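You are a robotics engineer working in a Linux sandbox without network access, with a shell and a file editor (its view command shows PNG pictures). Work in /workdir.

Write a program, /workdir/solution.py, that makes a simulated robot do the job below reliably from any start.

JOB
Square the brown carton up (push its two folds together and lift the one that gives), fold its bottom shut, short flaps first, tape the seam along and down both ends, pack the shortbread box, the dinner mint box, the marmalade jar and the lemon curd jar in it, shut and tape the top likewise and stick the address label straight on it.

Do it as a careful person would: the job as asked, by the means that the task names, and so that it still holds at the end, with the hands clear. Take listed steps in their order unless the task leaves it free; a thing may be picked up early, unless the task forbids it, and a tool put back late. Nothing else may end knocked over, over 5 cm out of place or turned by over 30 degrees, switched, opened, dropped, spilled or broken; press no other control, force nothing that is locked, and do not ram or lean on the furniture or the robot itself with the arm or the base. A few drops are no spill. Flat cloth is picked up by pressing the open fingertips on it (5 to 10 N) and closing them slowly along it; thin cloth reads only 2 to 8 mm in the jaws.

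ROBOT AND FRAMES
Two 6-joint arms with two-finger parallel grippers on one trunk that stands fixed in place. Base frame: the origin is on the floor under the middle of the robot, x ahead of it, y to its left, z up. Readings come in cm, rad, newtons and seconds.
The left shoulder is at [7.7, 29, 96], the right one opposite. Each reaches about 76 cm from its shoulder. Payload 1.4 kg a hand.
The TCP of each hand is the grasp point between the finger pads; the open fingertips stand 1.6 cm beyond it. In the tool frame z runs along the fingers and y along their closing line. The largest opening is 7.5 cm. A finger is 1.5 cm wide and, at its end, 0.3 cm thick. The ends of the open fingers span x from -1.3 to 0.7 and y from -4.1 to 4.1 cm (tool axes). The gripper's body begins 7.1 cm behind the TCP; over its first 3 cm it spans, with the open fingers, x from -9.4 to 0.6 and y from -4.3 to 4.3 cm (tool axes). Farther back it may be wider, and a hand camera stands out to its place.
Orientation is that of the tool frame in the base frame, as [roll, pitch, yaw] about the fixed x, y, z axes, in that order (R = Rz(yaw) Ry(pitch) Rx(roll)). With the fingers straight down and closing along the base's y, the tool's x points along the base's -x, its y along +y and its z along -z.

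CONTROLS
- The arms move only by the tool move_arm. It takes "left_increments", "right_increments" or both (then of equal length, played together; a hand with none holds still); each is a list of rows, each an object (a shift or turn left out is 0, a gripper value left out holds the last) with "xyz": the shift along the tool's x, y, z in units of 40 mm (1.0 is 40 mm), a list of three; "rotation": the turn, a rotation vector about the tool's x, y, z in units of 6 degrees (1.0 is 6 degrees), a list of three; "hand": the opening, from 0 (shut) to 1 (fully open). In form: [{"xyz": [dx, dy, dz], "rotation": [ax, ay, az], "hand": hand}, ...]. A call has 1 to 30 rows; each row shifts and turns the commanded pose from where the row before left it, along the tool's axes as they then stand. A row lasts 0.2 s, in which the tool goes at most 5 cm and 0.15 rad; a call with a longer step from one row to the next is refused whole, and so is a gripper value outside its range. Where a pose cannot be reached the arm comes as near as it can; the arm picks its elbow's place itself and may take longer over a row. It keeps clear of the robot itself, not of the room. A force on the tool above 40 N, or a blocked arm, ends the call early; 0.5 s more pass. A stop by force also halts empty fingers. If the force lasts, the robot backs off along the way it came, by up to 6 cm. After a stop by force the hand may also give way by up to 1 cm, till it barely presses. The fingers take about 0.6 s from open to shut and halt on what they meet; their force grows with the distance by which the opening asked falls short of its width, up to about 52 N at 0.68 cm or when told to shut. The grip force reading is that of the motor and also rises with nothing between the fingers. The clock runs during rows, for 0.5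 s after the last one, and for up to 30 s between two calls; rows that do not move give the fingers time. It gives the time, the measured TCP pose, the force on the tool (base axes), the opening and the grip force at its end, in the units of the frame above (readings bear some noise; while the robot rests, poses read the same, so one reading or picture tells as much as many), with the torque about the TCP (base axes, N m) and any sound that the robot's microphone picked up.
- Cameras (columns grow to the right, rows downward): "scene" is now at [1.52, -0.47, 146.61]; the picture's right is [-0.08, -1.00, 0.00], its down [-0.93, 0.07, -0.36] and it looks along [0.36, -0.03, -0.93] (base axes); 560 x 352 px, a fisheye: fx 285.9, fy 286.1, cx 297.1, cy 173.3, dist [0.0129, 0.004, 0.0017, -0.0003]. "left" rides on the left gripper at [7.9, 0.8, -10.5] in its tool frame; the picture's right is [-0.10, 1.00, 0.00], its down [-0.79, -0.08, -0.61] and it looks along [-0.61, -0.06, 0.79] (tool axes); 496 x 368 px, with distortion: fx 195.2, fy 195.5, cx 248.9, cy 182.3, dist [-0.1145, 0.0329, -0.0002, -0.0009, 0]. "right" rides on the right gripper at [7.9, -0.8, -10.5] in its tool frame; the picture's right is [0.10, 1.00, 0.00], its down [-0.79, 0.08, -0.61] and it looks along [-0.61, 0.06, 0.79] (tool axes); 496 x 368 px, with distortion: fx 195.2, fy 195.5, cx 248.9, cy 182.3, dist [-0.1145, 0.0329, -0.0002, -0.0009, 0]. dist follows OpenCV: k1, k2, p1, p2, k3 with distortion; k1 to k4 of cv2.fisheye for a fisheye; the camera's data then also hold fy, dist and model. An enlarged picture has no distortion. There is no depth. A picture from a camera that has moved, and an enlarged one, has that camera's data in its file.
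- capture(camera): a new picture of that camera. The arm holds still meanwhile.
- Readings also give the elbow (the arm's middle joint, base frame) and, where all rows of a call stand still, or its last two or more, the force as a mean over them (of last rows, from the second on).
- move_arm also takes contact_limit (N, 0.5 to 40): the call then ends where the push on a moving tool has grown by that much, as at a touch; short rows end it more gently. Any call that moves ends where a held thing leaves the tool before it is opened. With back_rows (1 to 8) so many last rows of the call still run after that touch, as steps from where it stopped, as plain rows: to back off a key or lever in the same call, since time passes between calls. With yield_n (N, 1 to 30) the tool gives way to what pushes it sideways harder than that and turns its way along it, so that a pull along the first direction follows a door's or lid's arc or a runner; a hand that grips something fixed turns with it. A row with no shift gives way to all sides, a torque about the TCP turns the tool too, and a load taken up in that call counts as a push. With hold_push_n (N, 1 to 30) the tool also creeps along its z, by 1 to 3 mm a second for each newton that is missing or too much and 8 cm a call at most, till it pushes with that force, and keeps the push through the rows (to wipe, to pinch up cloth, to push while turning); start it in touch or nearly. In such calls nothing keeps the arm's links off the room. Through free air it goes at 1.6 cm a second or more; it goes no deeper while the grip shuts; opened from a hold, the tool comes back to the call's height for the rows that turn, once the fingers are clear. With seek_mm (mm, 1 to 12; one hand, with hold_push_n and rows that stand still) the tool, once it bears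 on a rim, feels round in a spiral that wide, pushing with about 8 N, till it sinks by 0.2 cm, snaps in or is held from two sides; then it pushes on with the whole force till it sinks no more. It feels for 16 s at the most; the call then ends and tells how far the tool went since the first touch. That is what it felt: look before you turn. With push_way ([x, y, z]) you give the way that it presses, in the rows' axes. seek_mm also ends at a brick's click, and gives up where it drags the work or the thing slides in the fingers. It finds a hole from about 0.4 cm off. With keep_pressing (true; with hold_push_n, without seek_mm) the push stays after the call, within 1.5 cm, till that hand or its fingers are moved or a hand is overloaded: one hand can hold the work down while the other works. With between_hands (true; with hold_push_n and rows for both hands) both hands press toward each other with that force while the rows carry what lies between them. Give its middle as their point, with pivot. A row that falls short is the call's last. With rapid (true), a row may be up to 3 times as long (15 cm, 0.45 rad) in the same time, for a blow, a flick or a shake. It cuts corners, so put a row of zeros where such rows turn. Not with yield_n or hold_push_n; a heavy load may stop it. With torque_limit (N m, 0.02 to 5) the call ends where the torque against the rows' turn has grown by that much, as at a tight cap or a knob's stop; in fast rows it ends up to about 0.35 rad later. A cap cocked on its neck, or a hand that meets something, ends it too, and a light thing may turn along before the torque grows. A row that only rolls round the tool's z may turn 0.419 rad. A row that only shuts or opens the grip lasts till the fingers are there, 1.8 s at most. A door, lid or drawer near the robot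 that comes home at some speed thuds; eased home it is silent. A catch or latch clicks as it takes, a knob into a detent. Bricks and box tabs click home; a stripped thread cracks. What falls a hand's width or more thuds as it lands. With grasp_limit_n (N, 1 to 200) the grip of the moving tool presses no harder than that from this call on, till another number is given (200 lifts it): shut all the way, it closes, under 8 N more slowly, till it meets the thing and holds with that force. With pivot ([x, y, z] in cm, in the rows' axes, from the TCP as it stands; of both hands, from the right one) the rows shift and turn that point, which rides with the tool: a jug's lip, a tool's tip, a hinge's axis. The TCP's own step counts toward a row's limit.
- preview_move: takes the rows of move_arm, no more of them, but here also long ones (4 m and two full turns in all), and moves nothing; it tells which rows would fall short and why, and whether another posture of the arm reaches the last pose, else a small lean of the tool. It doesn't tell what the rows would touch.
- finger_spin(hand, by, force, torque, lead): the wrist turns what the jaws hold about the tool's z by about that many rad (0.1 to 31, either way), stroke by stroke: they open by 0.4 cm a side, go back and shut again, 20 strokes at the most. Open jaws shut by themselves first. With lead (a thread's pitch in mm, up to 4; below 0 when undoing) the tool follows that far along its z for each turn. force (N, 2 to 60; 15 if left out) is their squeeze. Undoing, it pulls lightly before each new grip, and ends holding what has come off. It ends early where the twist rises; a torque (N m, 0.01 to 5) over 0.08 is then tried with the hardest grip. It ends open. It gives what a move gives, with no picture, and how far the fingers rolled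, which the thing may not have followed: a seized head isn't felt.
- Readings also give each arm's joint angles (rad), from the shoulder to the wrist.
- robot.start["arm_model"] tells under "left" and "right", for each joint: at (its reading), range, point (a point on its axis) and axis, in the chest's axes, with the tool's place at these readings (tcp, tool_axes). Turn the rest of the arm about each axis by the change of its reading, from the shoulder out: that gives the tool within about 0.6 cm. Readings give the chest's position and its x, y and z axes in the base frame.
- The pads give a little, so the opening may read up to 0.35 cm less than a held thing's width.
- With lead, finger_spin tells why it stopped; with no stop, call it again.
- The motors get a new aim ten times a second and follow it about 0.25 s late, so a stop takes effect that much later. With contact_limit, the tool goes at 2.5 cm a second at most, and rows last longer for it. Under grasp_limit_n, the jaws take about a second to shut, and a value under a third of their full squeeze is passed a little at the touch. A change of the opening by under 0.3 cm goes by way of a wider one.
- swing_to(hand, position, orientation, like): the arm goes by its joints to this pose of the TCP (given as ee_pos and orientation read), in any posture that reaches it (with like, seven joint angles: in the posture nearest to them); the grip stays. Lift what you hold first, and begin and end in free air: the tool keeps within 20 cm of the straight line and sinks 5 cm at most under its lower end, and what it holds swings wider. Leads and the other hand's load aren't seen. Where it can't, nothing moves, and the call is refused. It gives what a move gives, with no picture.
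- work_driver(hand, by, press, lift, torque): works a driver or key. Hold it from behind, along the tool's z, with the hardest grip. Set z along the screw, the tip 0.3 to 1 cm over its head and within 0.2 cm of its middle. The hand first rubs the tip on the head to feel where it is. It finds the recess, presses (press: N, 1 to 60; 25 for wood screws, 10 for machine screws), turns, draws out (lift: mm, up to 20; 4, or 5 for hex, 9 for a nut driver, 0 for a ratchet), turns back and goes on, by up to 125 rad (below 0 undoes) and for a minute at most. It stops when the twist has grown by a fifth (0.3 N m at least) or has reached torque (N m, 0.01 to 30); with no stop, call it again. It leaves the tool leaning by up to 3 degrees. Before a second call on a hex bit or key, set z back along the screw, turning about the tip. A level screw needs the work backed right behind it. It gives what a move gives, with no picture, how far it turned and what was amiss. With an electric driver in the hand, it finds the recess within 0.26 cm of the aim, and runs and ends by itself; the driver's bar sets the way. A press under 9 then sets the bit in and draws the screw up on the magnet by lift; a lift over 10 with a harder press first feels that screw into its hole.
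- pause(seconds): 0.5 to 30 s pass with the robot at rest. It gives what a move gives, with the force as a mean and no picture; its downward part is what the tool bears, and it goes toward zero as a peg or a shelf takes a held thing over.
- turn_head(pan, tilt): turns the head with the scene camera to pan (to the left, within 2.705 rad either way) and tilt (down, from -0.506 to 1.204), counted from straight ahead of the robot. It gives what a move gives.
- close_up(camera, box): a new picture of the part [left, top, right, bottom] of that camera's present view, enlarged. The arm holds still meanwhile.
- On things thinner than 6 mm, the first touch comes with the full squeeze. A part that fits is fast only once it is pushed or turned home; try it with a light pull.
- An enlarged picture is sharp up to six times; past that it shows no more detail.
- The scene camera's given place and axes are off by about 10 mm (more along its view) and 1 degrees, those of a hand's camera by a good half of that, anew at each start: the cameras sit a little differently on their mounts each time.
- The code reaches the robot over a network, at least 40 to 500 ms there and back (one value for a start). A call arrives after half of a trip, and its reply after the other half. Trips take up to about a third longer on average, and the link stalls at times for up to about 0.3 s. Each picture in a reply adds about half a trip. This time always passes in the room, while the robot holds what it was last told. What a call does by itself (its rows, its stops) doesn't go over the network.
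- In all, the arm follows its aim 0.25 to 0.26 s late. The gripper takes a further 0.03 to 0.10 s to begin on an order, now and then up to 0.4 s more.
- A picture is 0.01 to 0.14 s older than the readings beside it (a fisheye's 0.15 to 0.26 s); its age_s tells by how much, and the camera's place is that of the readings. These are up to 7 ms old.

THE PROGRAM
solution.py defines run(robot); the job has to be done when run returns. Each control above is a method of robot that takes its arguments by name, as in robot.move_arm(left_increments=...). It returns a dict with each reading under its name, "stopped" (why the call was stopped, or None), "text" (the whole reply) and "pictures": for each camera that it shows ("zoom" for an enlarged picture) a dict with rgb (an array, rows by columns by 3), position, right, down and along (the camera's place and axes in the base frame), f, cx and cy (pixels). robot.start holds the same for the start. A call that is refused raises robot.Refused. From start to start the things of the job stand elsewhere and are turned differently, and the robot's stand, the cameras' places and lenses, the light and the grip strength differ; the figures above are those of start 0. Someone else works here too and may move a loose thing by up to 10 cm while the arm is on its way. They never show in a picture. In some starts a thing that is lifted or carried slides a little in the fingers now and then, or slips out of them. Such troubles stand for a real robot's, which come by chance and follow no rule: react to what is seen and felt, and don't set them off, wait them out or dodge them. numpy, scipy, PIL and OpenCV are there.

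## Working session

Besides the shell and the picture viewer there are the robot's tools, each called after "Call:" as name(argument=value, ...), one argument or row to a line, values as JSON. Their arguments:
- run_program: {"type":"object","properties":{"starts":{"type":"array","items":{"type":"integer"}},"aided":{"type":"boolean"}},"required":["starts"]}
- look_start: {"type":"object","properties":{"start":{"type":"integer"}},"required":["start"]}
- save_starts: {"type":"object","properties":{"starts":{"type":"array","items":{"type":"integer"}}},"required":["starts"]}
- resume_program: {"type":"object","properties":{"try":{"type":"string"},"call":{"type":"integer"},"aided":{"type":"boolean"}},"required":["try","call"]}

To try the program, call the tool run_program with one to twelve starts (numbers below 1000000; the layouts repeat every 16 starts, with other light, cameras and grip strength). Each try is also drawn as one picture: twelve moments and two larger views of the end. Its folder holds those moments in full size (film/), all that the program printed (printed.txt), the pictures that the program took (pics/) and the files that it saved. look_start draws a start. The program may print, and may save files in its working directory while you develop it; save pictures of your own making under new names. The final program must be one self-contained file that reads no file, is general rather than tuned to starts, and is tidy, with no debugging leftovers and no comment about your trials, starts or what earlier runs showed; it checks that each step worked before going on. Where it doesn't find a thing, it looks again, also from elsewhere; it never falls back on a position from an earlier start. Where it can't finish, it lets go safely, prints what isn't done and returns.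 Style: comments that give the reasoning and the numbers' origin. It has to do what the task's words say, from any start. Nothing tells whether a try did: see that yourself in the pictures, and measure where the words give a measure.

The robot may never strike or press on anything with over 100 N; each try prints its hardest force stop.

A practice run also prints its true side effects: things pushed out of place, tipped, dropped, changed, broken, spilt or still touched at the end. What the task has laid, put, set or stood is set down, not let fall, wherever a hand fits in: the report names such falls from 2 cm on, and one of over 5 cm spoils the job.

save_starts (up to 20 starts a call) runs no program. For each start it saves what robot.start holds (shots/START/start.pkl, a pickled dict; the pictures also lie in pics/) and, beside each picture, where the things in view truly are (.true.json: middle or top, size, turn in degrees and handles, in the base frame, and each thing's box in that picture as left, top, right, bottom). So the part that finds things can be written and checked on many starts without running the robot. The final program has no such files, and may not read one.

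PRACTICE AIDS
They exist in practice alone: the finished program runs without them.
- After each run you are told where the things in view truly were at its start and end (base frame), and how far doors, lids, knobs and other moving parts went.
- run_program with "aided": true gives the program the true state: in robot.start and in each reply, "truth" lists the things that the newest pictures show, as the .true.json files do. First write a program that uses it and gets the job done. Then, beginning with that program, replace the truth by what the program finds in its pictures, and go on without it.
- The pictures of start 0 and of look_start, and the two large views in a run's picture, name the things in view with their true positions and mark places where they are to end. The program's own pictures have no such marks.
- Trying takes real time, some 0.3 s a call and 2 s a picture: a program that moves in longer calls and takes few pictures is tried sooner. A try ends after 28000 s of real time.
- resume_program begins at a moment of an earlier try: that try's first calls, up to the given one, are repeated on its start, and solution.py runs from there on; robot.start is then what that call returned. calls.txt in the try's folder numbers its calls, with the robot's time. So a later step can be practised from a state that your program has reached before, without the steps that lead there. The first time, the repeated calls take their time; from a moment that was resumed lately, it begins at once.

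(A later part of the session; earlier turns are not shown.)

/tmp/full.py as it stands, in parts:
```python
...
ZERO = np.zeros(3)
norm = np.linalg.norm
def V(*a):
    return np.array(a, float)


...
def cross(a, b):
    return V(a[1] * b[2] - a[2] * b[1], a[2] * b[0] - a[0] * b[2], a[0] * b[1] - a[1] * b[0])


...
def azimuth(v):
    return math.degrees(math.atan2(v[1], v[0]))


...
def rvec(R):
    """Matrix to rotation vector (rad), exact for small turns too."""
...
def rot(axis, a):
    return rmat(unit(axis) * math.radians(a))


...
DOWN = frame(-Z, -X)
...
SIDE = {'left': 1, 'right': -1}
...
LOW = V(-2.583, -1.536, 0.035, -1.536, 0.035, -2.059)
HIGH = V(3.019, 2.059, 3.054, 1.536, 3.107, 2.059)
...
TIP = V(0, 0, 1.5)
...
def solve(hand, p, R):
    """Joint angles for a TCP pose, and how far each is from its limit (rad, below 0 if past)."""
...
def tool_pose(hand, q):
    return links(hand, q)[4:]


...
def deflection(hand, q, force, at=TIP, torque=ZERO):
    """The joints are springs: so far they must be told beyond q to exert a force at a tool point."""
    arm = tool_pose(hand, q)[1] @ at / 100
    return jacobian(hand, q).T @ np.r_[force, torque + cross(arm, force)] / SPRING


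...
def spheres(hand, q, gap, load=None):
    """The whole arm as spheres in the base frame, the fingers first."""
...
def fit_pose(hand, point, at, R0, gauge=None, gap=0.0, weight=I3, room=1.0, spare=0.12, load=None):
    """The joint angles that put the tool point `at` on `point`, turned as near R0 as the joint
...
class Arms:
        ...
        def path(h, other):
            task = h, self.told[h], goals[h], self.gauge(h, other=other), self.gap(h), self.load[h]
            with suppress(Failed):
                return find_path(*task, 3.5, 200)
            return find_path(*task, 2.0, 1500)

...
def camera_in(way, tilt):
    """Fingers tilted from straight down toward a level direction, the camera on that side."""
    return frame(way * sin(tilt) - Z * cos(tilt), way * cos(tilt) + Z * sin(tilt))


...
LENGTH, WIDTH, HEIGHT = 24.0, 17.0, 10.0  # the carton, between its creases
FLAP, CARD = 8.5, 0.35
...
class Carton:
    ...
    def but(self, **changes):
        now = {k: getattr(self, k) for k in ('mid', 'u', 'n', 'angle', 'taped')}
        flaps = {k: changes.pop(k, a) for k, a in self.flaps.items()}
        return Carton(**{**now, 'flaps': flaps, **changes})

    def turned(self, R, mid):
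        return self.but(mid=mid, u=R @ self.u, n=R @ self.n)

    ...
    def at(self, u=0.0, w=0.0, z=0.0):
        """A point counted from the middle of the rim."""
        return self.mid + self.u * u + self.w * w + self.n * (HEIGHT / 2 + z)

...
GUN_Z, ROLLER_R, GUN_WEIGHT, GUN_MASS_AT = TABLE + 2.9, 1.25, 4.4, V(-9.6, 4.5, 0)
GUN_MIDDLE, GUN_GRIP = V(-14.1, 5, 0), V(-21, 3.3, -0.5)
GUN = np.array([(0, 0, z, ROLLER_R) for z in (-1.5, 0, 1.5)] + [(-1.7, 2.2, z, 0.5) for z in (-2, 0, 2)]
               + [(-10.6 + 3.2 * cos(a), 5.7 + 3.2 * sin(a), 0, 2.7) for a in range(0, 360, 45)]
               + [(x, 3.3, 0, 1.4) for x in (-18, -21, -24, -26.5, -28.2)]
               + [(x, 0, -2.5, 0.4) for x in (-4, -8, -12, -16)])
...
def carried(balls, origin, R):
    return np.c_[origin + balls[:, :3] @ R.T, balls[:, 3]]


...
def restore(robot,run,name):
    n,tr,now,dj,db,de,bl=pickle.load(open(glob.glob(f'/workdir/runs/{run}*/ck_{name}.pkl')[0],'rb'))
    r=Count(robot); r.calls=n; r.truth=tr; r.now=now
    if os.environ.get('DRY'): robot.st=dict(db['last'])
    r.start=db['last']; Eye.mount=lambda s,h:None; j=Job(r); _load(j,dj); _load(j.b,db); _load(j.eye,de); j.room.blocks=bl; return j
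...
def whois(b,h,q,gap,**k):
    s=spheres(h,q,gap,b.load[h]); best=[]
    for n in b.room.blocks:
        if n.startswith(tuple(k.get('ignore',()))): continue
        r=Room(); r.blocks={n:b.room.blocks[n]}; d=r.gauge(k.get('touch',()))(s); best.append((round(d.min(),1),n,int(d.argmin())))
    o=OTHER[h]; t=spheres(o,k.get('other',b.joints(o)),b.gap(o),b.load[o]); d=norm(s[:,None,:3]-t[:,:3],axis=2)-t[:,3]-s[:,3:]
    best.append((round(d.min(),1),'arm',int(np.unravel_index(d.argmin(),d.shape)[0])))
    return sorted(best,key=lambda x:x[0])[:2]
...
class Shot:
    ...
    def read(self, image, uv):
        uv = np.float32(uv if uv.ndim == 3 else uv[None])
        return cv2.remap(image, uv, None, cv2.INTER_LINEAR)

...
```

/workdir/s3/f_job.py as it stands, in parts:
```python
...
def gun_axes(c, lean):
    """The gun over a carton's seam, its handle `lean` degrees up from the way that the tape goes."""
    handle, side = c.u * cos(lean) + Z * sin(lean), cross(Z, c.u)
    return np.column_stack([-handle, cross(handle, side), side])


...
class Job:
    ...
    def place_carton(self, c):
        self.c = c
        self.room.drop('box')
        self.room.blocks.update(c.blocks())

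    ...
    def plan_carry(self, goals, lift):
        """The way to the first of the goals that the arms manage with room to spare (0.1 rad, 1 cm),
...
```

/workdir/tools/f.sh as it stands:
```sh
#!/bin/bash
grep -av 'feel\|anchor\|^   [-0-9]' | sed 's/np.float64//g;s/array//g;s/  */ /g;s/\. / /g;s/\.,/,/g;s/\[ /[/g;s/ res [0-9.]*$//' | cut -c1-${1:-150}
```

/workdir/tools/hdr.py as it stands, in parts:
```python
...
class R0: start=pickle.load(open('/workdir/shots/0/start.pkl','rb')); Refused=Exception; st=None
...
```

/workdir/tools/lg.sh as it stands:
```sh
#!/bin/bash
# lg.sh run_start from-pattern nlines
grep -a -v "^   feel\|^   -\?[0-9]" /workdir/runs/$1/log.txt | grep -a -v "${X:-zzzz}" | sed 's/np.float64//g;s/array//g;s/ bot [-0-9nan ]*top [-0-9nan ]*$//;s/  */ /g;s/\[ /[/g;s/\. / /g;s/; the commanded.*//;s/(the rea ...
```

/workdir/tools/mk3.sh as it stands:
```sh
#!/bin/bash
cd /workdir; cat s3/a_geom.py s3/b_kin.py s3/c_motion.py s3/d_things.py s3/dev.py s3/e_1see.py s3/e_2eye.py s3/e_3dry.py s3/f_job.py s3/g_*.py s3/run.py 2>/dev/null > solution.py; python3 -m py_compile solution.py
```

```bash
cd /workdir; sed -n 70,130p s3/d_things.py; cat s3/b_kin.py; cat s3/run.py s3/g_1flaps.py
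```

```text
                                      np.column_stack([along, side, -normal]),
                                      V(FLAP, length - (0.6 if k in SIDE else 0), CARD))
        if self.taped:
            found['box floor'] = (self.mid - self.n * HEIGHT / 2, self.axes, V(LENGTH, WIDTH, 0.6))
        return found

    def corners(self):
        return np.vstack([corners(*block) for block in self.blocks().values()])

    def edges(self):
        """Points along the edges of its outline, as spheres without size."""
        local = (self.corners() - self.mid) @ self.axes
        steps = np.linspace(local.min(0), local.max(0), 7)
        rim = [steps[ijk, (0, 1, 2)] for ijk in np.ndindex(7, 7, 7) if sum(k in (0, 6) for k in ijk) > 1]
        return carried(np.c_[rim, np.zeros(len(rim))], self.mid, self.axes)


def corners(mid, axes, size):
    return mid + (np.array([(i, j, k) for i in (-1, 1) for j in (-1, 1) for k in (-1, 1)]) * size / 2) @ axes.T


GOODS = {'shortbread box': V(11, 5, 3.6), 'dinner mint box': V(9, 4.5, 3),
         'marmalade jar': V(5.2, 5.2, 6), 'lemon curd jar': V(5.2, 5.2, 6)}

# The label overhangs its feeder by 2.4 cm; the fingertips take 1.4 cm of that.
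LABEL, LABEL_Z, LABEL_PINCH = V(11.4, 7.6), TABLE + 7.5, 4.3
LABEL_PLACE = -3.6  # from the seam

GOODS_WEIGHT = 1.5
# Their places in the carton (along u, along w), in packing order: the jars side by side at the right end.
SLOTS = {'shortbread box': (2.3, 3.4), 'dinner mint box': (1.5, -3.4), 'marmalade jar': (-8, 3.5), 'lemon curd jar': (-7.7, -3.5)}

# The tape gun's frame has its origin in the roller, x from the handle toward the roller, y toward
# the side of the tape roll, and z up as it lies on its side. Spheres are (x, y, z, radius).
GUN_Z, ROLLER_R, GUN_WEIGHT, GUN_MASS_AT = TABLE + 2.9, 1.25, 4.4, V(-9.6, 4.5, 0)
GUN_MIDDLE, GUN_GRIP = V(-14.1, 5, 0), V(-21, 3.3, -0.5)
GUN = np.array([(0, 0, z, ROLLER_R) for z in (-1.5, 0, 1.5)] + [(-1.7, 2.2, z, 0.5) for z in (-2, 0, 2)]
               + [(-10.6 + 3.2 * cos(a), 5.7 + 3.2 * sin(a), 0, 2.7) for a in range(0, 360, 45)]
               + [(x, 3.3, 0, 1.4) for x in (-18, -21, -24, -26.5, -28.2)]
               + [(x, 0, -2.5, 0.4) for x in (-4, -8, -12, -16)])


def gun_blocks(roller, R):
    return {'gun body': (roller + R @ V(-7.5, 5, 0), R, V(17.5, 12.5, 5.8)),
            'gun handle': (roller + R @ V(-23, 3.3, 0), R, V(13, 3, 3))}


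def carried(balls, origin, R):
    return np.c_[origin + balls[:, :3] @ R.T, balls[:, 3]]


def outline(mid, axes, size):
    """One of the goods as three spheres in a row."""
    return carried(np.array([(k * (size[0] - size[1]) / 2, 0, 0, size[1] / 2) for k in (-1, 0, 1)]), mid, axes)


# What a hand has to keep clear while it carries a thing.
SHAPES = {'gun': GUN, **{name: outline(ZERO, I3, size) + (0, 0, 0, 0.4) for name, size in GOODS.items()}}

# ---------------------------------------------------------------- the arms' model
# Link lengths and joint ranges are those of robot.start["arm_model"]. Its third
# joint is fixed, which leaves six: pan, three pitches, wrist yaw and roll.

SIDE = {'left': 1, 'right': -1}
OTHER = {'left': 'right', 'right': 'left'}
LOW = V(-2.583, -1.536, 0.035, -1.536, 0.035, -2.059)
HIGH = V(3.019, 2.059, 3.054, 1.536, 3.107, 2.059)
UPPER, FORE, CRANK = 26.4, math.hypot(24.5, 6), math.atan2(6, 24.5)
WRIST = V(-4.4, 0, -16.63)          # where the yaw and roll axes meet, in tool axes
SPRING = V(80, 80, 80, 10, 10, 10)  # N m per rad by which a joint lags its command
TIP = V(0, 0, 1.5)
# On the fingers' sloping edge, which is level when they tilt by 40 degrees: a point 4 cm from
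# the tip, and the point midway between tip and heel.
FINGER_EDGE, FINGER_BAR = V(-3.2, 0, -1.4), V(-5.05, 0, -2.05)


def solve(hand, p, R):
    """Joint angles for a TCP pose, and how far each is from its limit (rad, below 0 if past)."""
    s = SIDE[hand]
    w = p + R @ WRIST - V(6, 30 * s, 96)
    pan = math.atan2(w[1], w[0])
    ca, sa = math.cos(pan), math.sin(pan)
    (xx, _, zx), (xy, _, zy), (xz, _, zz) = ca * R[0] + sa * R[1], ca * R[1] - sa * R[0], R[2]
    yaw, pitch = math.asin(max(-1, min(1, zy))), math.atan2(-zx, -zz)
    ct, st, cb, sb = math.cos(pitch), math.sin(pitch), math.cos(yaw), math.sin(yaw)
    roll = math.atan2(-(st * sb * xx + cb * xy + ct * sb * xz), st * xz - ct * xx)
    r, h = math.hypot(w[0], w[1]) - 2 + 7.4 * st, w[2] + 7.4 * ct
    d = math.hypot(r, h)
    bend = math.acos(max(-1, min(1, (d * d - UPPER ** 2 - FORE ** 2) / (2 * UPPER * FORE))))
    lift = math.atan2(r, h) - math.atan2(FORE * math.sin(bend), UPPER + FORE * math.cos(bend))
    elbow = bend + CRANK
    wrist = (pitch - lift - elbow) % (2 * math.pi) - math.pi
    q = V(-s * pan, lift, elbow, wrist, math.pi / 2 + s * yaw, s * roll)
    slack = np.minimum(q - LOW, HIGH - q)
    slack[2] = min(HIGH[2] - elbow, (UPPER + FORE - d) / 16)  # near straight, the elbow reads large false forces
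    return q, slack


def links(hand, q):
    """Shoulder, elbow and wrist-pitch points, the last link's axes, and the TCP pose."""
    s = SIDE[hand]
    R = rmat((0, 0, -s * q[0]))
    shoulder = V(6, 30 * s, 96) + 2 * R[:, 0]
    elbow = shoulder + UPPER * (R @ V(math.sin(q[1]), 0, math.cos(q[1])))
    knuckle = elbow + R @ rmat((0, q[1] + q[2] - math.pi / 2, 0)) @ V(24.5, 0, 6)
    link = R @ rmat((0, q[1] + q[2] + q[3] - math.pi, 0))
    R = link @ rmat((s * (q[4] - math.pi / 2), 0, 0)) @ rmat((0, 0, s * q[5])) @ DOWN
    return shoulder, elbow, knuckle, link, knuckle - 7.4 * link[:, 2] - R @ WRIST, R


def tool_pose(hand, q):
    return links(hand, q)[4:]


def jacobian(hand, q):
    """Tool shift (m) and turn (rad) per rad of each joint."""
    p, R = tool_pose(hand, q)
    moved = [tool_pose(hand, q + 1e-5 * e) for e in np.eye(6)]
    return np.array([np.r_[(p2 - p) / 100, rvec(R2 @ R.T)] for p2, R2 in moved]).T / 1e-5


def deflection(hand, q, force, at=TIP, torque=ZERO):
    """The joints are springs: so far they must be told beyond q to exert a force at a tool point."""
    arm = tool_pose(hand, q)[1] @ at / 100
    return jacobian(hand, q).T @ np.r_[force, torque + cross(arm, force)] / SPRING


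# The gripper as spheres (x, y, z, radius) in tool axes. A finger is a triangular plate: its
# edge on the camera's side is straight, the other slopes back to a heel. It thickens outward
# from 0.3 cm at the tip to 2.8 cm at its root.
FINGER_XZ = [(0.4, 1.3), (-0.5, 1.3), (0.3, 0), (-1.5, 0.1), (0.1, -1.4), (-2.4, -1.1), (-1.2, -2.4),
             (-0.2, -3), (-3.5, -2.5), (-2.4, -3.9), (-4.6, -3.9), (-0.6, -4.7), (-6, -5.4),
             (-0.8, -6.2), (-3.2, -6), (-8.1, -6.4)]
FINGER = np.array([(x, r, z, r) for x, z in FINGER_XZ for r in [0.15 + 0.16 * (1.6 - z)]])
PALM = np.array([(x, y, -8.3, 1.3) for x in (-8.2, -5.7, -3.1, -0.6) for y in (-3.1, -1, 1, 3.1)]
                + [(-4.4, 0, z, 3) for z in (-10.8, -13, -15)]
                + [(x, 0, -12, 0.7) for x in (-0.5, 1, 2.5, 4, 5.5)] + [(8.3, 0, -11.6, 2.1)])
N_FINGER = 2 * len(FINGER)


def spheres(hand, q, gap, load=None):
    """The whole arm as spheres in the base frame, the fingers first."""
    shoulder, elbow, knuckle, link, p, R = links(hand, q)
    finger = FINGER + (0, gap / 2, 0, 0)
    tool = np.vstack([finger, finger * (1, -1, 1, 1), PALM] + ([] if load is None else [load]))
    tool[:, :3] = p + tool[:, :3] @ R.T
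    wrist = knuckle + np.array([(0, 0, 0), (0, 0, -5), (3.5, 0, -5), (6.5, 0, -5)]) @ link.T
    fore = elbow + np.outer(np.linspace(0, 0.85, 7), knuckle - elbow)
    upper = shoulder + np.outer(np.linspace(0.4, 0.85, 4), elbow - shoulder)
    return np.vstack([tool, np.c_[np.vstack([wrist, fore, upper]), np.full(15, 4.0)]])


class Room:
    """Named blocks (middle, axes, size) that the arms keep clear of."""

    def __init__(self):
        # The robot's own deck and the pole that carries its head.
        self.blocks = {'deck': (V(4.5, 0, 84), I3, V(24, 86, 10)), 'pole': (V(-4, 0, 120), I3, V(6, 6, 70))}

    def put(self, name, middle, axes, size):
        self.blocks[name] = (middle, axes, V(*size))

    def has(self, prefix):
        return any(k.startswith(prefix) for k in self.blocks)

    def drop(self, prefix):
        self.blocks = {k: v for k, v in self.blocks.items() if not k.startswith(prefix)}

    def gauge(self, touch=(), ignore=(), others=None):
        """A function that gives each sphere's clearance. Fingers may meet the blocks in touch."""
        names = [k for k in self.blocks if not k.startswith(tuple(ignore))]
        middle, axes, size = (np.array([self.blocks[k][i] for k in names]) for i in range(3))
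        free = np.array([k.startswith(tuple(touch)) for k in names])

        def clearance(s):
            d = np.abs((s[None, :, :3] - middle[:, None]) @ axes) - size[:, None] / 2
            d = norm(np.maximum(d, 0), axis=2) + np.minimum(d.max(2), 0)
            d[free, :N_FINGER] = 99
            d = d.min(0)
            if others is not None:
                d = np.minimum(d, (norm(s[:, None, :3] - others[:, :3], axis=2) - others[:, 3]).min(1))
            return d - s[:, 3]
        return clearance


def fit_pose(hand, point, at, R0, gauge=None, gap=0.0, weight=I3, room=1.0, spare=0.12, load=None):
    """The joint angles that put the tool point `at` on `point`, turned as near R0 as the joint
    limits (with `spare` rad left) and the obstacles (with `room` cm left) allow. `weight` says
    how much a turn about each of its rows counts. Also returns the worst shortfall."""
    def state(v):
        R = rmat(v) @ R0
        q, slack = solve(hand, point - R @ at, R)
        short = [10 * np.maximum(0, spare - slack)]
        if gauge:
            short.append(np.maximum(0, room - gauge(spheres(hand, q, gap, load))))
        return q, np.concatenate(short)

    q, short = state(ZERO)
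    if short.max() > 0:
        v = least_squares(lambda v: np.r_[weight @ v, 4 * state(v)[1]], ZERO, max_nfev=40, xtol=1e-4).x
        q, short = state(v)
    return q, short.max()


def find_path(hand, q0, q1, gauge, gap, load, room, rounds):
    """Way points in joint space from q0 to q1: straight if that is free, else by two random
    trees, shortened afterwards. A sphere that is nearer than `room` to something at either end
    may stay that near."""
    def clear(q):
        return gauge(spheres(hand, q, gap, load))

    c0, c1 = clear(q0), clear(q1)

    def free(q):
        near = [np.where(c < room, c - 0.25, room) + max(0, 6 * norm(q - e) - 2) for c, e in ((c0, q0), (c1, q1))]
        return q[2] > CRANK + 0.2 and np.all(clear(q) >= np.minimum(room, np.minimum(*near)))

    def edge(a, b):
        n = int(np.abs((b - a) * V(50, 50, 45, 28, 22, 14)).sum() / 2) + 2
        order = sorted(range(1, n), key=lambda k: -(k & -k))
        return all(free(a + (b - a) * k / n) for k in order)

    if edge(q0, q1):
        return [q1]
    rng = np.random.default_rng(0)
    trees = [[[q0]], [[q1]]]
    for k in range(rounds):
        mine, theirs = trees[k % 2], trees[1 - k % 2]
        aim = np.clip(q0 + (q1 - q0) * rng.random() + rng.normal(0, 0.25 + k / 1500, 6), LOW + 0.1, HIGH - 0.1)
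        branch = min(mine, key=lambda b: norm(b[-1] - aim))
        q = branch[-1] + (aim - branch[-1]) * min(1, rng.uniform(0.15, 0.7) / norm(aim - branch[-1]))
        if not (free(q) and edge(branch[-1], q)):
            continue
        mine.append(branch + [q])
        for meet in sorted(theirs, key=lambda b: norm(b[-1] - q))[:2]:
            if edge(q, meet[-1]):
                path = mine[-1] + meet[::-1]
                path = path[::-1] if k % 2 else path
                for _ in range(40):
                    u, v = sorted(rng.uniform(0, len(path) - 1, 2))
                    a, b = (path[int(w)] + (path[int(w) + 1] - path[int(w)]) * (w % 1) for w in (u, v))
                    if int(u) < int(v) and edge(a, b):
                        path = path[:int(u) + 1] + [a, b] + path[int(v) + 1:]
                return path[1:]
    raise Failed(f'no free way for the {hand} arm')



UPTO = 99
def run(robot, begin=0):
    job = Job(Count(robot)) if not begin else restore(robot, *begin)
    steps = [('find the things', job.survey),
             ('square the carton up', job.square_up),
             ('stand it on its top', lambda: job.attempt(job.stand_up)),
             ('fold the bottom shut', lambda: job.fold_flaps(135)),
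             ('turn the tape gun round', lambda: job.attempt(job.turn_gun)),
             ('tape the bottom', lambda: job.attempt(job.tape)),
             ('turn the carton over', job.turn_over),
             *[(f'pack the {name}', lambda name=name: job.attempt(job.pack, name, tries=4)) for name in SLOTS],
             ('fold the top shut', lambda: job.fold_flaps(117)),
             ('tape the top', lambda: job.attempt(job.tape)),
             ('put the tape gun back', lambda: job.attempt(job.put_gun_back)),
             ('stick the label on', job.stick_label)]
    steps = steps[:UPTO + 1]
    if begin: steps = steps[begin[1] + 1:]
    for k, (_, step) in enumerate(steps):
        try:
            step()
            save(job, k + (begin[1] + 1 if begin else 0))
        except Exception as trouble:
            import traceback; note('FAILED' if isinstance(trouble, Failed) else 'CRASH', trouble if isinstance(trouble, Failed) else traceback.format_exc()[-900:])
            print(f'Stopped because {trouble}. Not done: ' + ', '.join(name for name, _ in steps[k:]))
            with suppress(Failed, robot.Refused):
                job.let_go()
            return
    note('DONE')
    print('The carton is packed, taped and labelled.')

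    # ------------------------------------------------------------ the flaps

    def fold_short(self, over):
        """Both hands fold the end flaps in together, so that the light carton stays put. A crease
        gives back about 45 degrees, so they are bent on past shut, to the angle `over`."""
        b, c = self.b, self.c

        def pose(hand, a, off=0.45, force=0.0):
            hinge, along, normal = c.flap(hand, a)
            R = camera_out(-c.out(hand), np.interp(a, (0, 90, 150), (55, 42, 25)))
            q = fit_pose(hand, hinge + along * 6.1 + normal * off, TIP, R, weight=np.array([normal, c.w, 8 * along]))[0]
            return pressing(hand, q, -normal * force)

        self.approach({h: pose(h, c.flaps[h], 3) for h in SIDE}, 5)
        b.move({h: [pose(h, c.flaps[h])] + [pose(h, a, force=np.interp(k, (0, 5), (2, 4.5)))
                                            for k, a in enumerate(np.linspace(c.flaps[h], over, 7)[1:])]
                for h in SIDE}, speed=9, rest=8)
        note('short', over, state(b))
        b.move({h: [pose(h, over - 30), pose(h, over - 55, 1.5), pose(h, over - 75, 4)] for h in SIDE}, speed=12)
        self.place_carton(c.but(left=over - 45, right=over - 45))
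        c = self.see_carton(self.c.but(left=0), self.c.but(right=0))
        expect(min(c.flaps['left'], c.flaps['right']) > 45, 'a short flap did not stay folded')

    def edge_pose(self, k, a, up=0.0, down=0.0, inward=0.0):
        """A hand's finger laid level across the top edge of a long flap at angle a. Bearing down on
        the edge and drawing it over keeps the carton from sliding, as a push from the side would not."""
        c, hand = self.c, 'left' if k == 'far' else 'right'
        hinge, along, _ = c.flap(k, a)
        way = -c.u * SIDE[hand] * cos(40) - c.out(k) * sin(40)
        q = fit_pose(hand, hinge + along * FLAP + c.u * SIDE[hand] * 7 + Z * up, FINGER_EDGE, camera_in(way, 40),
                     weight=np.array([6 * cross(way, Z), 2 * way, Z]))[0]
        return pressing(hand, q, -Z * down - c.out(k) * inward, FINGER_EDGE)

    def fold_long(self, k, hold_short):
        """Fold a long flap flat; it springs back to about 45 degrees. It would jam against the edges
        of the short flaps, so the right hand's finger, laid level, holds those down at first."""
        b, c = self.b, self.c
        hand, a0 = 'left' if k == 'far' else 'right', c.flaps[k]
        goals = {hand: self.edge_pose(k, a0, 4)}
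        if hold_short:
            # Turned 18 degrees off the seam, the wrist stays out of the far flap's way.
            bar = fit_pose('right', c.at(0, -2.1, 0), FINGER_BAR, camera_in(rot(Z, -18) @ c.u, 40),
                           weight=np.array([8 * c.w, 3 * c.u, 3 * Z]))[0]
            goals['right'] = offset('right', bar, Z * 6)
        self.approach(goals, 0)
        if hold_short:
            b.move({'right': [offset('right', bar, Z * 3), pressing('right', bar, -Z * 4, FINGER_BAR)]}, speed=8)
            note('bar', state(b), b.point('right', FINGER_BAR) - c.at(0, -3, 0))
        b.move({hand: [self.edge_pose(k, a0, down=2), self.edge_pose(k, a0, down=8)]
                + [self.edge_pose(k, a, 0, 9, 2) for a in (12, 25, 40) if a > a0]}, speed=8)
        note(k, 40, state(b), b.point(hand, FINGER_EDGE) - c.at())
        if hold_short:
            b.move({'right': line('right', bar, Z * 3 - c.u * 3) + [offset('right', bar, Z * 8 - c.u * 15)]}, speed=18)
        b.move({hand: [self.edge_pose(k, a, 0, 7) for a in (55, 70, 82, 90)]}, speed=8, rest=4)
        note(k, 90, state(b), b.point(hand, FINGER_EDGE) - c.at())
        b.move({hand: [self.edge_pose(k, 70, 0.5), self.edge_pose(k, 50, 1.5), self.edge_pose(k, 40, 5)]}, speed=12)
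        self.place_carton(c.but(left=88, right=88, **{k: 45}))
        self.rest()
        expect(self.see_carton(self.c.but(**{k: 0})).flaps[k] > 25, f'the {k} flap did not stay folded')

    def fold_flaps(self, over):
        self.see_carton()
        self.attempt(self.fold_short, over)
        self.attempt(self.to_work)
        self.attempt(self.fold_long, 'far', True)
        self.attempt(self.fold_long, 'near', False)
```

```bash
cd /workdir; X="preview\|anchor" W=190 tools/lg.sh 077_start28 "heard 518" 16; grep -a "preview" runs/077_start28/log.txt | cut -c1-220; echo; for s in 26 27 28 29 31 32 36 37; do echo "S$s $(grep -a '^tape' runs/077_start$s/log.txt | tools/f.sh 200 | tr '\n' ' ')"; grep -a "^roll" runs/077_start$s/log.txt | grep -a "\[ *1[134]\.[0-9]" | tools/f.sh 200 | sed 's/roll [0-9]* //' | tr '\n' ' ' | cut -c1-700; echo; done; grep -n "def tape" -A28 s3/e_2eye.py
```

```text
 heard 518 rip, snap
roll 518 [16.6 7 85 ] [16.7 0.5 7.2]
 gun 0.93 moved [-0.4 0.2 -0.4] [4 1 -2.] err [0.2 0 -0.3]
 laid [-0.1 -0.3 0 ] [-0.1 -0.3 -0.5]
 see#529 0.92 [45.3 -22.3 78.8] 119 n1 a90 [90, 91, 96, 89] | err [0 0 -0.4] -0 a90 [90, 90, 90, 90] res 0.0
tape [1.0, 6.780299372621812e-06]
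== ckpt 12 call 530 t 1381.3
 gun hover 0.93 [-0 0 -0.]
gun gap 2.2
 gun 0.83 moved [-0.3 0 -1.8] [1 3 -1.] err [0.3 0.2 -0 ]
 laid [-0.3 0 0 ] [0.3 -0.1 1.4]
 thing 544 gun 0.9 [57.7 -53.2 76.9] None None
== ckpt 13 call 544 t 1408.5
 see#545 0.92 [45.4 -22.3 78.8] 119 n1 a90 [90, 93, 98, 89] | err [0.1 0 -0.4] -0 a90 [90, 90, 90, 90] res 0.0
carry [44 -14 78.8] 129 0.18 [7.5, 0]
 approach 0.93 0.3
clamped [([-5.9, 10.7, 2.1]), ([5.8, -10.6, 1.1])] | C[52.8, -18.0, 79.2] y-61.0 t90 wall 90
  preview every row is in reach
  preview every row is in reach

S26 tape [1.0, 1.0] tape [1.0, 1.0] 
[14 -0.9 43 ] [13.7 0.1 -0.6] [13.6 -1 43 ] [12.8 -0.3 -0.6] [13.6 -4.2 43 ] [13.2 0 -3.8] [13.6 -4.2 50 ] [13.3 0 -4 ] [14 -0.9 43 ] [13.9 0.1 -0.8] [13.6 -1 43 ] [12.6 -0.4 -0.7] [13.6 -4.2 43 ] [13.2 -0.1 -4.2] [13.6 -4.2 50 ] [13.3 -0 -4.2] 

S27 tape [1.0, 1.0] tape [1.0, 1.0] 
[14 -0.9 43 ] [13.8 0.2 -0.7] [13.6 -1 43 ] [13.4 -0 -0.8] [13.6 -4.2 43 ] [13.4 0.1 -4.1] [13.6 -4.2 50 ] [13.5 -0 -4.2] [14 -0.9 43 ] [13.9 0 -0.6] [13.6 -1 43 ] [12.8 -0.2 -0.5] [13.6 -4.2 43 ] [13.3 -0.1 -3.9] [13.6 -4.2 50 ] [13.4 0.1 -4.3] 

S28 tape [1.0, 1.0] tape [1.0, 6.780299372621812e-06] 
[14 -0.9 43 ] [14.3 0.2 -0.8] [13.6 -1 43 ] [13.6 0.1 -1 ] [13.6 -4.2 43 ] [13.1 -0.2 -3.7] [13.6 -4.2 50 ] [13.2 -0.1 -4 ] [14 -0.9 43 ] [13.8 0.3 1 ] [13.6 -1 43 ] [12.5 0.5 1.4] [13.6 -4.2 43 ] [5.7 -3.9 1.6] [13.6 -4.2 50 ] [4.6 -3.8 1.7] [13.6 -4.2 57 ] [4.2 -2.6 1.8] [13.6 -4.2 64 ] [4.2 -0.6 2 ] 

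S29 tape [1.0, 1.0] tape [1.0, 1.0] 
[14 -0.9 43 ] [13.9 -0 -0.9] [13.6 -1 43 ] [13.4 -0.3 -0.7] [13.6 -4.2 43 ] [13.3 -0.2 -4 ] [13.6 -4.2 50 ] [13.3 0 -4.1] [14 -0.9 43 ] [13.5 -0.1 -0.6] [13.6 -1 43 ] [12.8 -0.5 -0.9] [13.6 -4.2 43 ] [13.2 -0.3 -3.9] [13.6 -4.2 50 ] [13.3 -0.2 -4.2] 

S31 tape [1.0, 1.0] tape [1.0, 1.0] 
[14 -0.9 43 ] [13.8 -0.1 -0.7] [13.6 -1 43 ] [12.9 -0.4 -0.7] [13.6 -4.2 43 ] [13.2 -0.3 -4.1] [13.6 -4.2 50 ] [13.3 -0.1 -4.1] [14 -0.9 43 ] [13.6 -0.1 -0.6] [13.6 -1 43 ] [12.8 -0.4 -0.7] [13.6 -4.2 43 ] [13.2 -0.2 -4 ] [13.6 -4.2 50 ] [13.3 -0.1 -4.1] 

S32 tape [1.0, 1.0] tape [1.0, 1.0] 
[14 -0.9 43 ] [13.8 0 -0.5] [13.6 -1 43 ] [13.1 0.2 -0.5] [13.6 -4.2 43 ] [13.4 0 -3.7] [13.6 -4.2 50 ] [13.5 0.1 -4.1] [14 -0.9 43 ] [13.8 -0.1 -0.5] [13.6 -1 43 ] [13 -0.2 -0.5] [13.6 -4.2 43 ] [13.4 -0.3 -3.9] [13.6 -4.2 50 ] [13.4 -0.1 -4 ] 

S36 tape [1.0, 0.9999998807907104] tape [1.0, 0.9999988079071045] 
[14 -0.9 43 ] [13.6 0.1 -0.7] [13.6 -1 43 ] [13.1 -0.1 -1 ] [13.6 -4.2 43 ] [13.2 -0 -4 ] [13.6 -4.2 50 ] [13.1 -0 -4.2] [14 -0.9 43 ] [13.3 0.1 -0.9] [13.6 -1 43 ] [12.9 -0.1 -0.6] [13.6 -4.2 43 ] [13.3 0.1 -4.1] [13.6 -4.2 50 ] [13.3 0.2 -4.2] 

S37 tape [1.0, 1.0] tape [1.0, 1.0] 
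[14 -0.9 43 ] [14.4 0.3 -1 ] [13.6 -1 43 ] [13.7 -0 -0.8] [13.6 -4.2 43 ] [13.2 -0.4 -3.9] [13.6 -4.2 50 ] [13.2 -0.2 -3.9] [14 -0.9 43 ] [13.9 -0 -0.8] [13.6 -1 43 ] [13.1 0.2 -0.9] [13.6 -4.2 43 ] [13.4 -0.2 -4 ] [13.6 -4.2 50 ] [13.4 0.1 -4.2] 

177:    def tape(self, c):
178-        """The share of the seam, and of the top of the left end, that has the tape's colour."""
179-        shot = self.close_up(c.at(), 44)
180-        return [shot.share('roll', np.array([c.at(u, w, z) for u, z in run for w in (-1, 1)]))
181-                for run in ([(u, 0.7) for u in range(-11, 12)], [(LENGTH / 2 + CARD, -z) for z in (0.5, 1, 1.5, 2)])]
182-
183-    def flat_carton(self):
184-        """It lies with its creases roughly along x, so a search from there finds it."""
185-        return self.carton([Carton(next(self.spots(self.overview(), 'card', TABLE + 1, 27, 'box')), Y, -X, 2.0)])
186-
187-    def fit_carton(self, shot, c, far, turns):
188-        hides = self.cover(shot, 'box', *GOODS)
189-
190-        def cover(p):
191-            # The floor, seen in front of the table, has the colour of card.
192-            rays = p - shot.at
193-            return hides(p) | (shot.at[0] + rays[:, 0] / rays[:, 2] * (TABLE - shot.at[2]) < self.front - 1)
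194-
195-        def varied(c, v):
196-            angle, mid = 90.0 if c.taped else max(2, c.angle + v[3]), c.mid + V(v[0], v[1], v[4])
197-            mid[2] = v[4] + (TABLE + CARD + WIDTH / 2 * sin(angle) if abs(c.n[2]) < 0.5 else c.rolled(0).mid[2] - 0.3)
198-            return c.turned(rot(Z, v[2]), mid).but(angle=angle, **{k: c.flaps[k] + d for k, d in zip(PANELS, v[5:])})
199-
200-        def pieces(c):
201-            return [('card', corners(*block)) for block in c.blocks().values()]
202-
203-        # A flap that was never folded stands within 3 degrees of its wall.
204-        c = varied(c.but(**{k: 0.0 for k, a in c.flaps.items() if abs(a) < 12}), np.zeros(9))
205-        shift, turn = scan(shot, pieces(c), c.mid, far, turns, cover, 1.0 if far < 5 else 1.5)
```

View /workdir/runs/077_start28/film.png

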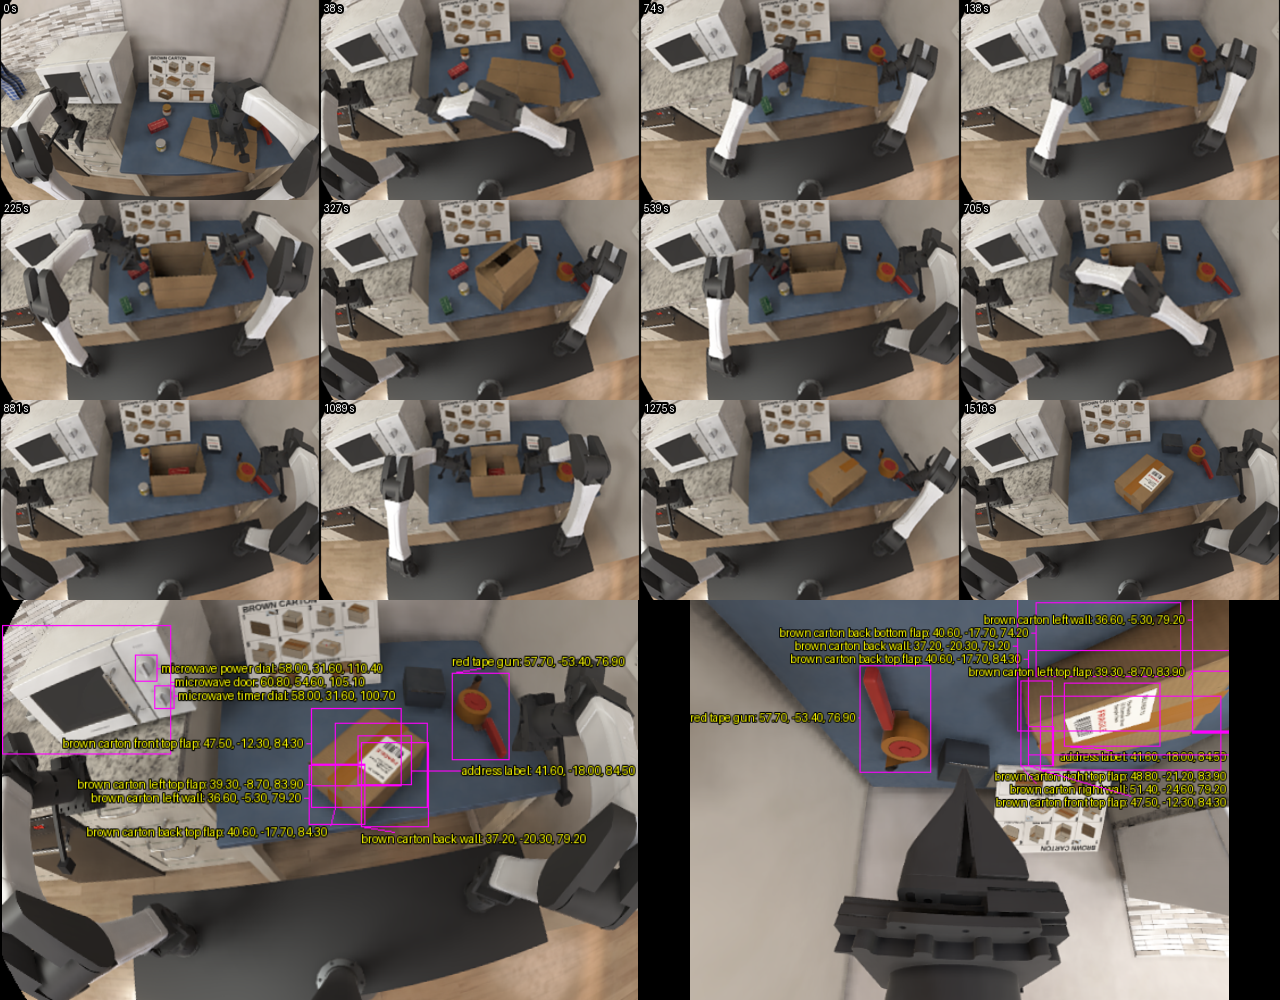

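```bash
cd /workdir; cat tools/hdr.py; cat tools/mkx.sh tools/mkr.sh; grep -a -h "STOP" runs/07[1-7]*/log.txt | cut -c1-130 | sed 's/STOP [0-9]* stopped in row [0-9]* //' | cut -c1-70 | sort | uniq -c; cat > tmp/lag.py <<'E'
exec(open('/workdir/tools/hdr.py').read())
import glob
pr=lambda h,q,f,at=TIP: np.clip(q+deflection(h,q,f,at),LOW+.03,HIGH-.03)
for run in sorted(glob.glob('/workdir/runs/07[47]_start*')):
  for ck in (4,11):
    if not os.path.exists(f'{run}/ck_{ck}.pkl'): continue
    j=restore(R0(),os.path.basename(run),ck); c=j.c
    q,s=fit_pose('left', c.at(4.5, 6.5, 0.9), TIP, camera_in(rot(Z, 116) @ c.u, 66))
    k=pr('left',q,-Z*15); R=tool_pose('left',q)[1]
    print(run[-11:],ck,c.mid,round(azimuth(c.u)),'lag',round(norm(tool_pose('left',k)[0]-tool_pose('left',q)[0]),1),np.round(100*(k-q)),'z',np.round(R[:,2]*10), 'sl',np.round(100*solve('left',*tool_pose('left',q))[1].min()))
E
python3 tmp/lag.py
```

```text
import os,sys,pickle,json,glob,importlib.util,numpy as np
os.environ["DRY"]="1"; os.chdir('/workdir/tmp')
sp=importlib.util.spec_from_file_location('sol','/workdir/solution.py'); S=importlib.util.module_from_spec(sp); sys.modules['sol']=S; sp.loader.exec_module(S)
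globals().update({k:v for k,v in S.__dict__.items() if not k.startswith('__')})
class R0: start=pickle.load(open('/workdir/shots/0/start.pkl','rb')); Refused=Exception; st=None
def truth(n): return {t['name']:t for t in json.load(open(f'/workdir/shots/{n}/pics/000_scene.true.json'))['things']}
#!/bin/bash
cd /workdir; tools/mk3.sh; cat $1 >> solution.py; python3 -m py_compile solution.py
#!/bin/bash
# mkr.sh upto [begin]
cd /workdir; sed "s/^UPTO = 99/UPTO = ${1:-99}/; s/begin=0):/begin=${2:-0}):/" s3/run_main.txt > s3/run.py; tools/mk3.sh; cp s3/run_main.txt s3/run.py
      1 (left hand): the arm was blocked (hand on something outside);  [0.0, 0
      1 (left hand): the arm was blocked (hand on something outside);  [3.01, 
      5 (left hand): the arm was blocked (hand on something outside); t [0.0, 
      1 (left hand): the arm was blocked (hand on something outside); t [7.45,
      1 (left hand): the arm was blocked (hand on something outside); t [7.49,
      1 (left hand): the arm was blocked (hand on something outside); t [7.5, 
      3 (left hand): the arm was blocked; the commanded pose is now th [0.0, 0
      5 (left hand): the arm was blocked; the commanded pose is now the [0.0, 
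      1 (left hand): the held thing left the tool; the commanded pose i [1.72,
      1 (left hand): the held thing left the tool; the commanded pose i [2.08,
      1 (left hand): the held thing left the tool; the commanded pose i [2.37,
      1 (left hand): the held thing left the tool; the commanded pose i [2.41,
      1 (left hand): the held thing left the tool; the commanded pose i [2.55,
      1 (right hand): the force on the tool passed its limit at 40 N (t [0.0, 
      1 (right hand): the force on the tool passed its limit at 45 N (t [0.0, 
      2 (right hand): the held thing left the tool; the commanded pose  [0.0, 
074_start12 4 [ 44.8 -16.3  87.1] 125 lag 11.1 [-0. 10.  5.  4. 27. -0.] z [-3. -9. -4.] sl 12.0
074_start12 11 [ 45.4 -22.5  78.8] 119 lag 12.6 [-0. 11.  6. 12. 23. -1.] z [-2. -9. -4.] sl 12.0
074_start18 4 [ 41.1 -16.3  87.1] 125 lag 10.3 [ 0.  9.  5. -0. 28.  0.] z [-4. -8. -4.] sl 12.0
074_start18 11 [ 38.7 -20.7  78.8] 119 lag 11.0 [-0. 10.  5.  3. 27. -0.] z [-4. -8. -4.] sl 12.0
074_start19 4 [ 40.5 -16.5  87.2] 126 lag 10.2 [ 0.  9.  5. -1. 28. -0.] z [-4. -8. -4.] sl 12.0
074_start19 11 [ 41.7 -16.1  78.9] 124 lag 10.4 [ 0.  9.  4. -0. 28. -0.] z [-4. -8. -4.] sl 12.0
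074_start22 4 [ 41.  -15.9  87.1] 125 lag 10.2 [ 0.  9.  5. -1. 28.  2.] z [-4. -8. -3.] sl 12.0
074_start22 11 [45.2  1.8 78.8] 144 lag 8.0 [ 0.  7.  3. -6. 26.  0.] z [-2. -9. -4.] sl 40.0
074_start23 4 [ 40.8 -15.8  87.1] 125 lag 10.1 [ 0.  9.  5. -1. 27. -0.] z [-4. -8. -4.] sl 12.0
074_start23 11 [ 40.1 -18.   78.8] 121 lag 10.6 [ 0.  9.  5.  1. 27. -0.] z [-4. -8. -4.] sl 12.0
074_start24 4 [ 40.2 -14.6  87.1] 128 lag 9.8 [ 0.  9.  4. -1. 28.  0.] z [-4. -8. -4.] sl 23.0
074_start24 11 [ 33.6 -18.3  78.8] 119 lag 9.7 [-0.  9.  4. -2. 27.  0.] z [-5. -8. -4.] sl 24.0
074_start25 4 [ 44.8 -15.7  87.1] 128 lag 10.8 [ 0. 10.  5.  3. 27. -0.] z [-3. -9. -4.] sl 12.0
074_start25 11 [ 44.5 -16.8  78.8] 125 lag 11.1 [-0. 10.  5.  3. 27. -0.] z [-3. -9. -4.] sl 12.0
077_start26 4 [ 40.6 -16.2  87.1] 123 lag 10.2 [-0.  9.  5.  0. 27. -1.] z [-4. -8. -5.] sl 12.0
077_start26 11 [ 42.  -20.3  78.8] 120 lag 11.4 [ 0. 10.  5.  6. 27. -0.] z [-4. -8. -4.] sl 12.0
077_start27 4 [ 40.2 -16.   87.1] 124 lag 10.1 [-0.  9.  5. -1. 27. -0.] z [-4. -8. -4.] sl 12.0
077_start27 11 [43.4 -6.1 78.8] 135 lag 8.8 [ 0.  8.  4. -4. 27.  0.] z [-3. -9. -4.] sl 39.0
077_start28 4 [ 45.  -16.1  87.1] 126 lag 11.0 [-0. 10.  5.  4. 27. -0.] z [-3. -9. -4.] sl 12.0
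077_start28 11 [ 45.3 -22.3  78.8] 119 lag 12.5 [-0. 11.  6. 12. 23. -1.] z [-2. -9. -4.] sl 12.0
077_start29 4 [ 40.6 -16.8  87.1] 124 lag 10.3 [ 0.  9.  5.  0. 27. -1.] z [-4. -8. -4.] sl 12.0
077_start29 11 [43.8 -0.9 78.8] 140 lag 8.1 [-0.  7.  3. -7. 26.  0.] z [-2. -9. -4.] sl 40.0
077_start31 4 [ 40.8 -16.3  87.1] 125 lag 10.3 [ 0.  9.  5. -0. 28. -0.] z [-4. -8. -4.] sl 12.0
077_start31 11 [ 42.1 -20.4  78.7] 121 lag 11.5 [-0. 10.  5.  6. 27. -0.] z [-4. -8. -4.] sl 12.0
077_start32 4 [ 44.8 -16.5  87. ] 125 lag 11.1 [ 0. 10.  5.  4. 27. -0.] z [-3. -9. -4.] sl 12.0
077_start32 11 [ 44.4 -16.6  78.8] 126 lag 11.0 [-0. 10.  5.  3. 27. -0.] z [-3. -9. -4.] sl 12.0
077_start36 4 [ 39.9 -14.6  87.2] 127 lag 9.7 [ 0.  9.  4. -2. 27.  0.] z [-4. -8. -4.] sl 19.0
077_start36 11 [ 35.9 -14.2  78.9] 123 lag 9.2 [-0.  8.  4. -4. 27.  0.] z [-5. -8. -4.] sl 30.0
077_start37 4 [ 40.7 -16.6  87.1] 125 lag 10.3 [ 0.  9.  5. -0. 28.  0.] z [-4. -8. -4.] sl 12.0
077_start37 11 [44.5 -8.6 78.9] 129 lag 9.4 [-0.  9.  4. -6. 26.  1.] z [-4. -9. -4.] sl 12.0
```

```bash
cd /workdir; cat > tmp/lag2.py <<'E'
exec(open('/workdir/tools/hdr.py').read())
pr=lambda h,q,f,at=TIP: np.clip(q+deflection(h,q,f,at),LOW+.03,HIGH-.03)
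def lag(h,q,k): return round(norm(tool_pose(h,k)[0]-tool_pose(h,q)[0]),1), round(np.degrees(norm(rvec(tool_pose(h,k)[1]@tool_pose(h,q)[1].T))))
for run,ck,mid,az,goal,gaz in (('077_start32',11,V(45,-16.8,78.7),123,V(44,-16,78.7),127),('077_start28',13,V(45.4,-22.3,78.8),119,V(44,-14,78.8),129),('077_start26',13,V(42,-20.3,78.9),120,V(42,-14,78.9),128)):
    j=restore(R0(),run,ck); c=j.c
    c=c.turned(rot(Z,az-azimuth(c.u)),mid)
    if ck==11: c=c.but(left=70,right=70,far=0,near=0)
    j.place_carton(c)
    keys,gaps,q=j.plan_carry([c.turned(rot(Z,gaz-az),goal)],0)
    for h in SIDE:
        print(run,h,gaps[h],[lag(h,p,pr(h,p,-SIDE[h]*k.u*10)) for p,k in zip(q[h],keys)], np.round(10*tool_pose(h,q[h][0])[1][:,2]),np.round(10*tool_pose(h,q[h][0])[1][:,0]), whois(j.b,h,q[h][-1],gaps[h],ignore=['box']))
j=restore(R0(),'077_start28',11); j.b.last=dict(j.b.last)
c=j.c; u=c.u; wall, top = LENGTH / 2 + CARD + ROLLER_R, 0.4 + ROLLER_R
grip = rot(Y, -12) @ rot(Z, 180) @ DOWN
j.holds['right']=('gun',-grip.T@GUN_GRIP,grip.T)
for key in ((-wall,-5,110,u*5.5),(-3,top,80,u-Z*8),(10.8,top,66,-Z*6),(wall+.4,-.9,43,ZERO),(wall,-4.2,43,-u*5.5-Z)):
    R=gun_axes(c,key[2]); _,at,axes=j.holds['right']
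    q,s=fit_pose('right',c.at(key[0],0,key[1]),at,R@axes.T,spare=.08)
    k=q+deflection('right',q,key[3]+Z*GUN_WEIGHT,at,cross(R@GUN_MASS_AT,Z*GUN_WEIGHT)/100)
    ql=fit_pose('left', c.at(4.5, 6.5, 0.9), TIP, camera_in(rot(Z, 116) @ c.u, 66))[0]
    a=spheres('right',q,2.2,carried(GUN,at,axes)); b_=spheres('left',ql,3)
    d=norm(a[:,None,:3]-b_[:,:3],axis=2)-a[:,3:]-b_[:,3]
    print(key[:3],lag('right',q,k),np.round(100*solve('right',*tool_pose('right',q))[1]),np.round(100*np.minimum(k-LOW,HIGH-k)),round(d.min(),1),np.unravel_index(d.argmin(),d.shape), round(np.degrees(norm(rvec(tool_pose('right',q)[1]@axes@R.T)))))
E
python3 tmp/lag2.py
```

```text
077_start32 left 7.5 [(7.3, 14), (7.3, 14), (7.4, 14)] [ 5. -7. -5.] [-3.  4. -8.] [(4.6, 'table', 56), (7.6, 'deck', 57)]
077_start32 right 0 [(6.1, 14), (6.1, 14), (6.1, 14)] [ 1.  7. -7.] [-7. -5. -5.] [(1.4, 'gun body', 18), (5.8, 'table', 16)]
077_start28 left 7.5 [(7.2, 13), (7.3, 14), (7.4, 14)] [ 4. -7. -5.] [-3.  5. -8.] [(5.1, 'table', 56), (7.2, 'deck', 57)]
077_start28 right 0 [(6.1, 14), (6.1, 14), (6.1, 14)] [ 1.  6. -8.] [-8. -4. -5.] [(5.9, 'table', 16), (8.2, 'label feeder', 40)]
077_start26 left 7.5 [(7.3, 14), (7.4, 14), (7.4, 14)] [ 4. -7. -5.] [-3.  5. -8.] [(4.1, 'table', 56), (6.2, 'deck', 56)]
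077_start26 right 0 [(6.0, 15), (6.0, 14), (6.1, 14)] [ 1.  6. -8.] [-8. -4. -5.] [(5.6, 'label feeder', 26), (6.0, 'table', 16)]
(-13.6, -5, 110) (4.6, 15) [206. 151.  82. 127.  47. 204.] [209. 152. 135. 137.  33. 193.] 17.7 (57, 17) 0
(-3, 1.65, 80) (3.6, 8) [256. 127.  76. 131. 105. 177.] [256. 129.  74. 140. 103. 179.] 7.3 (57, 16) 0
(10.8, 1.65, 66) (1.3, 3) [222. 117.  63. 126. 117. 171.] [222. 117.  62. 129. 117. 172.] 4.2 (57, 4) 0
(14.0, -0.9, 43) (2.0, 3) [179. 161.  64.  84.  68. 139.] [179. 159.  65.  80.  66. 134.] 4.3 (75, 62) 0
(13.6, -4.2, 43) (3.6, 13) [180. 171.  57.  67.  69. 139.] [183. 170.  56.  72.  57. 125.] 4.1 (75, 62) 0
```

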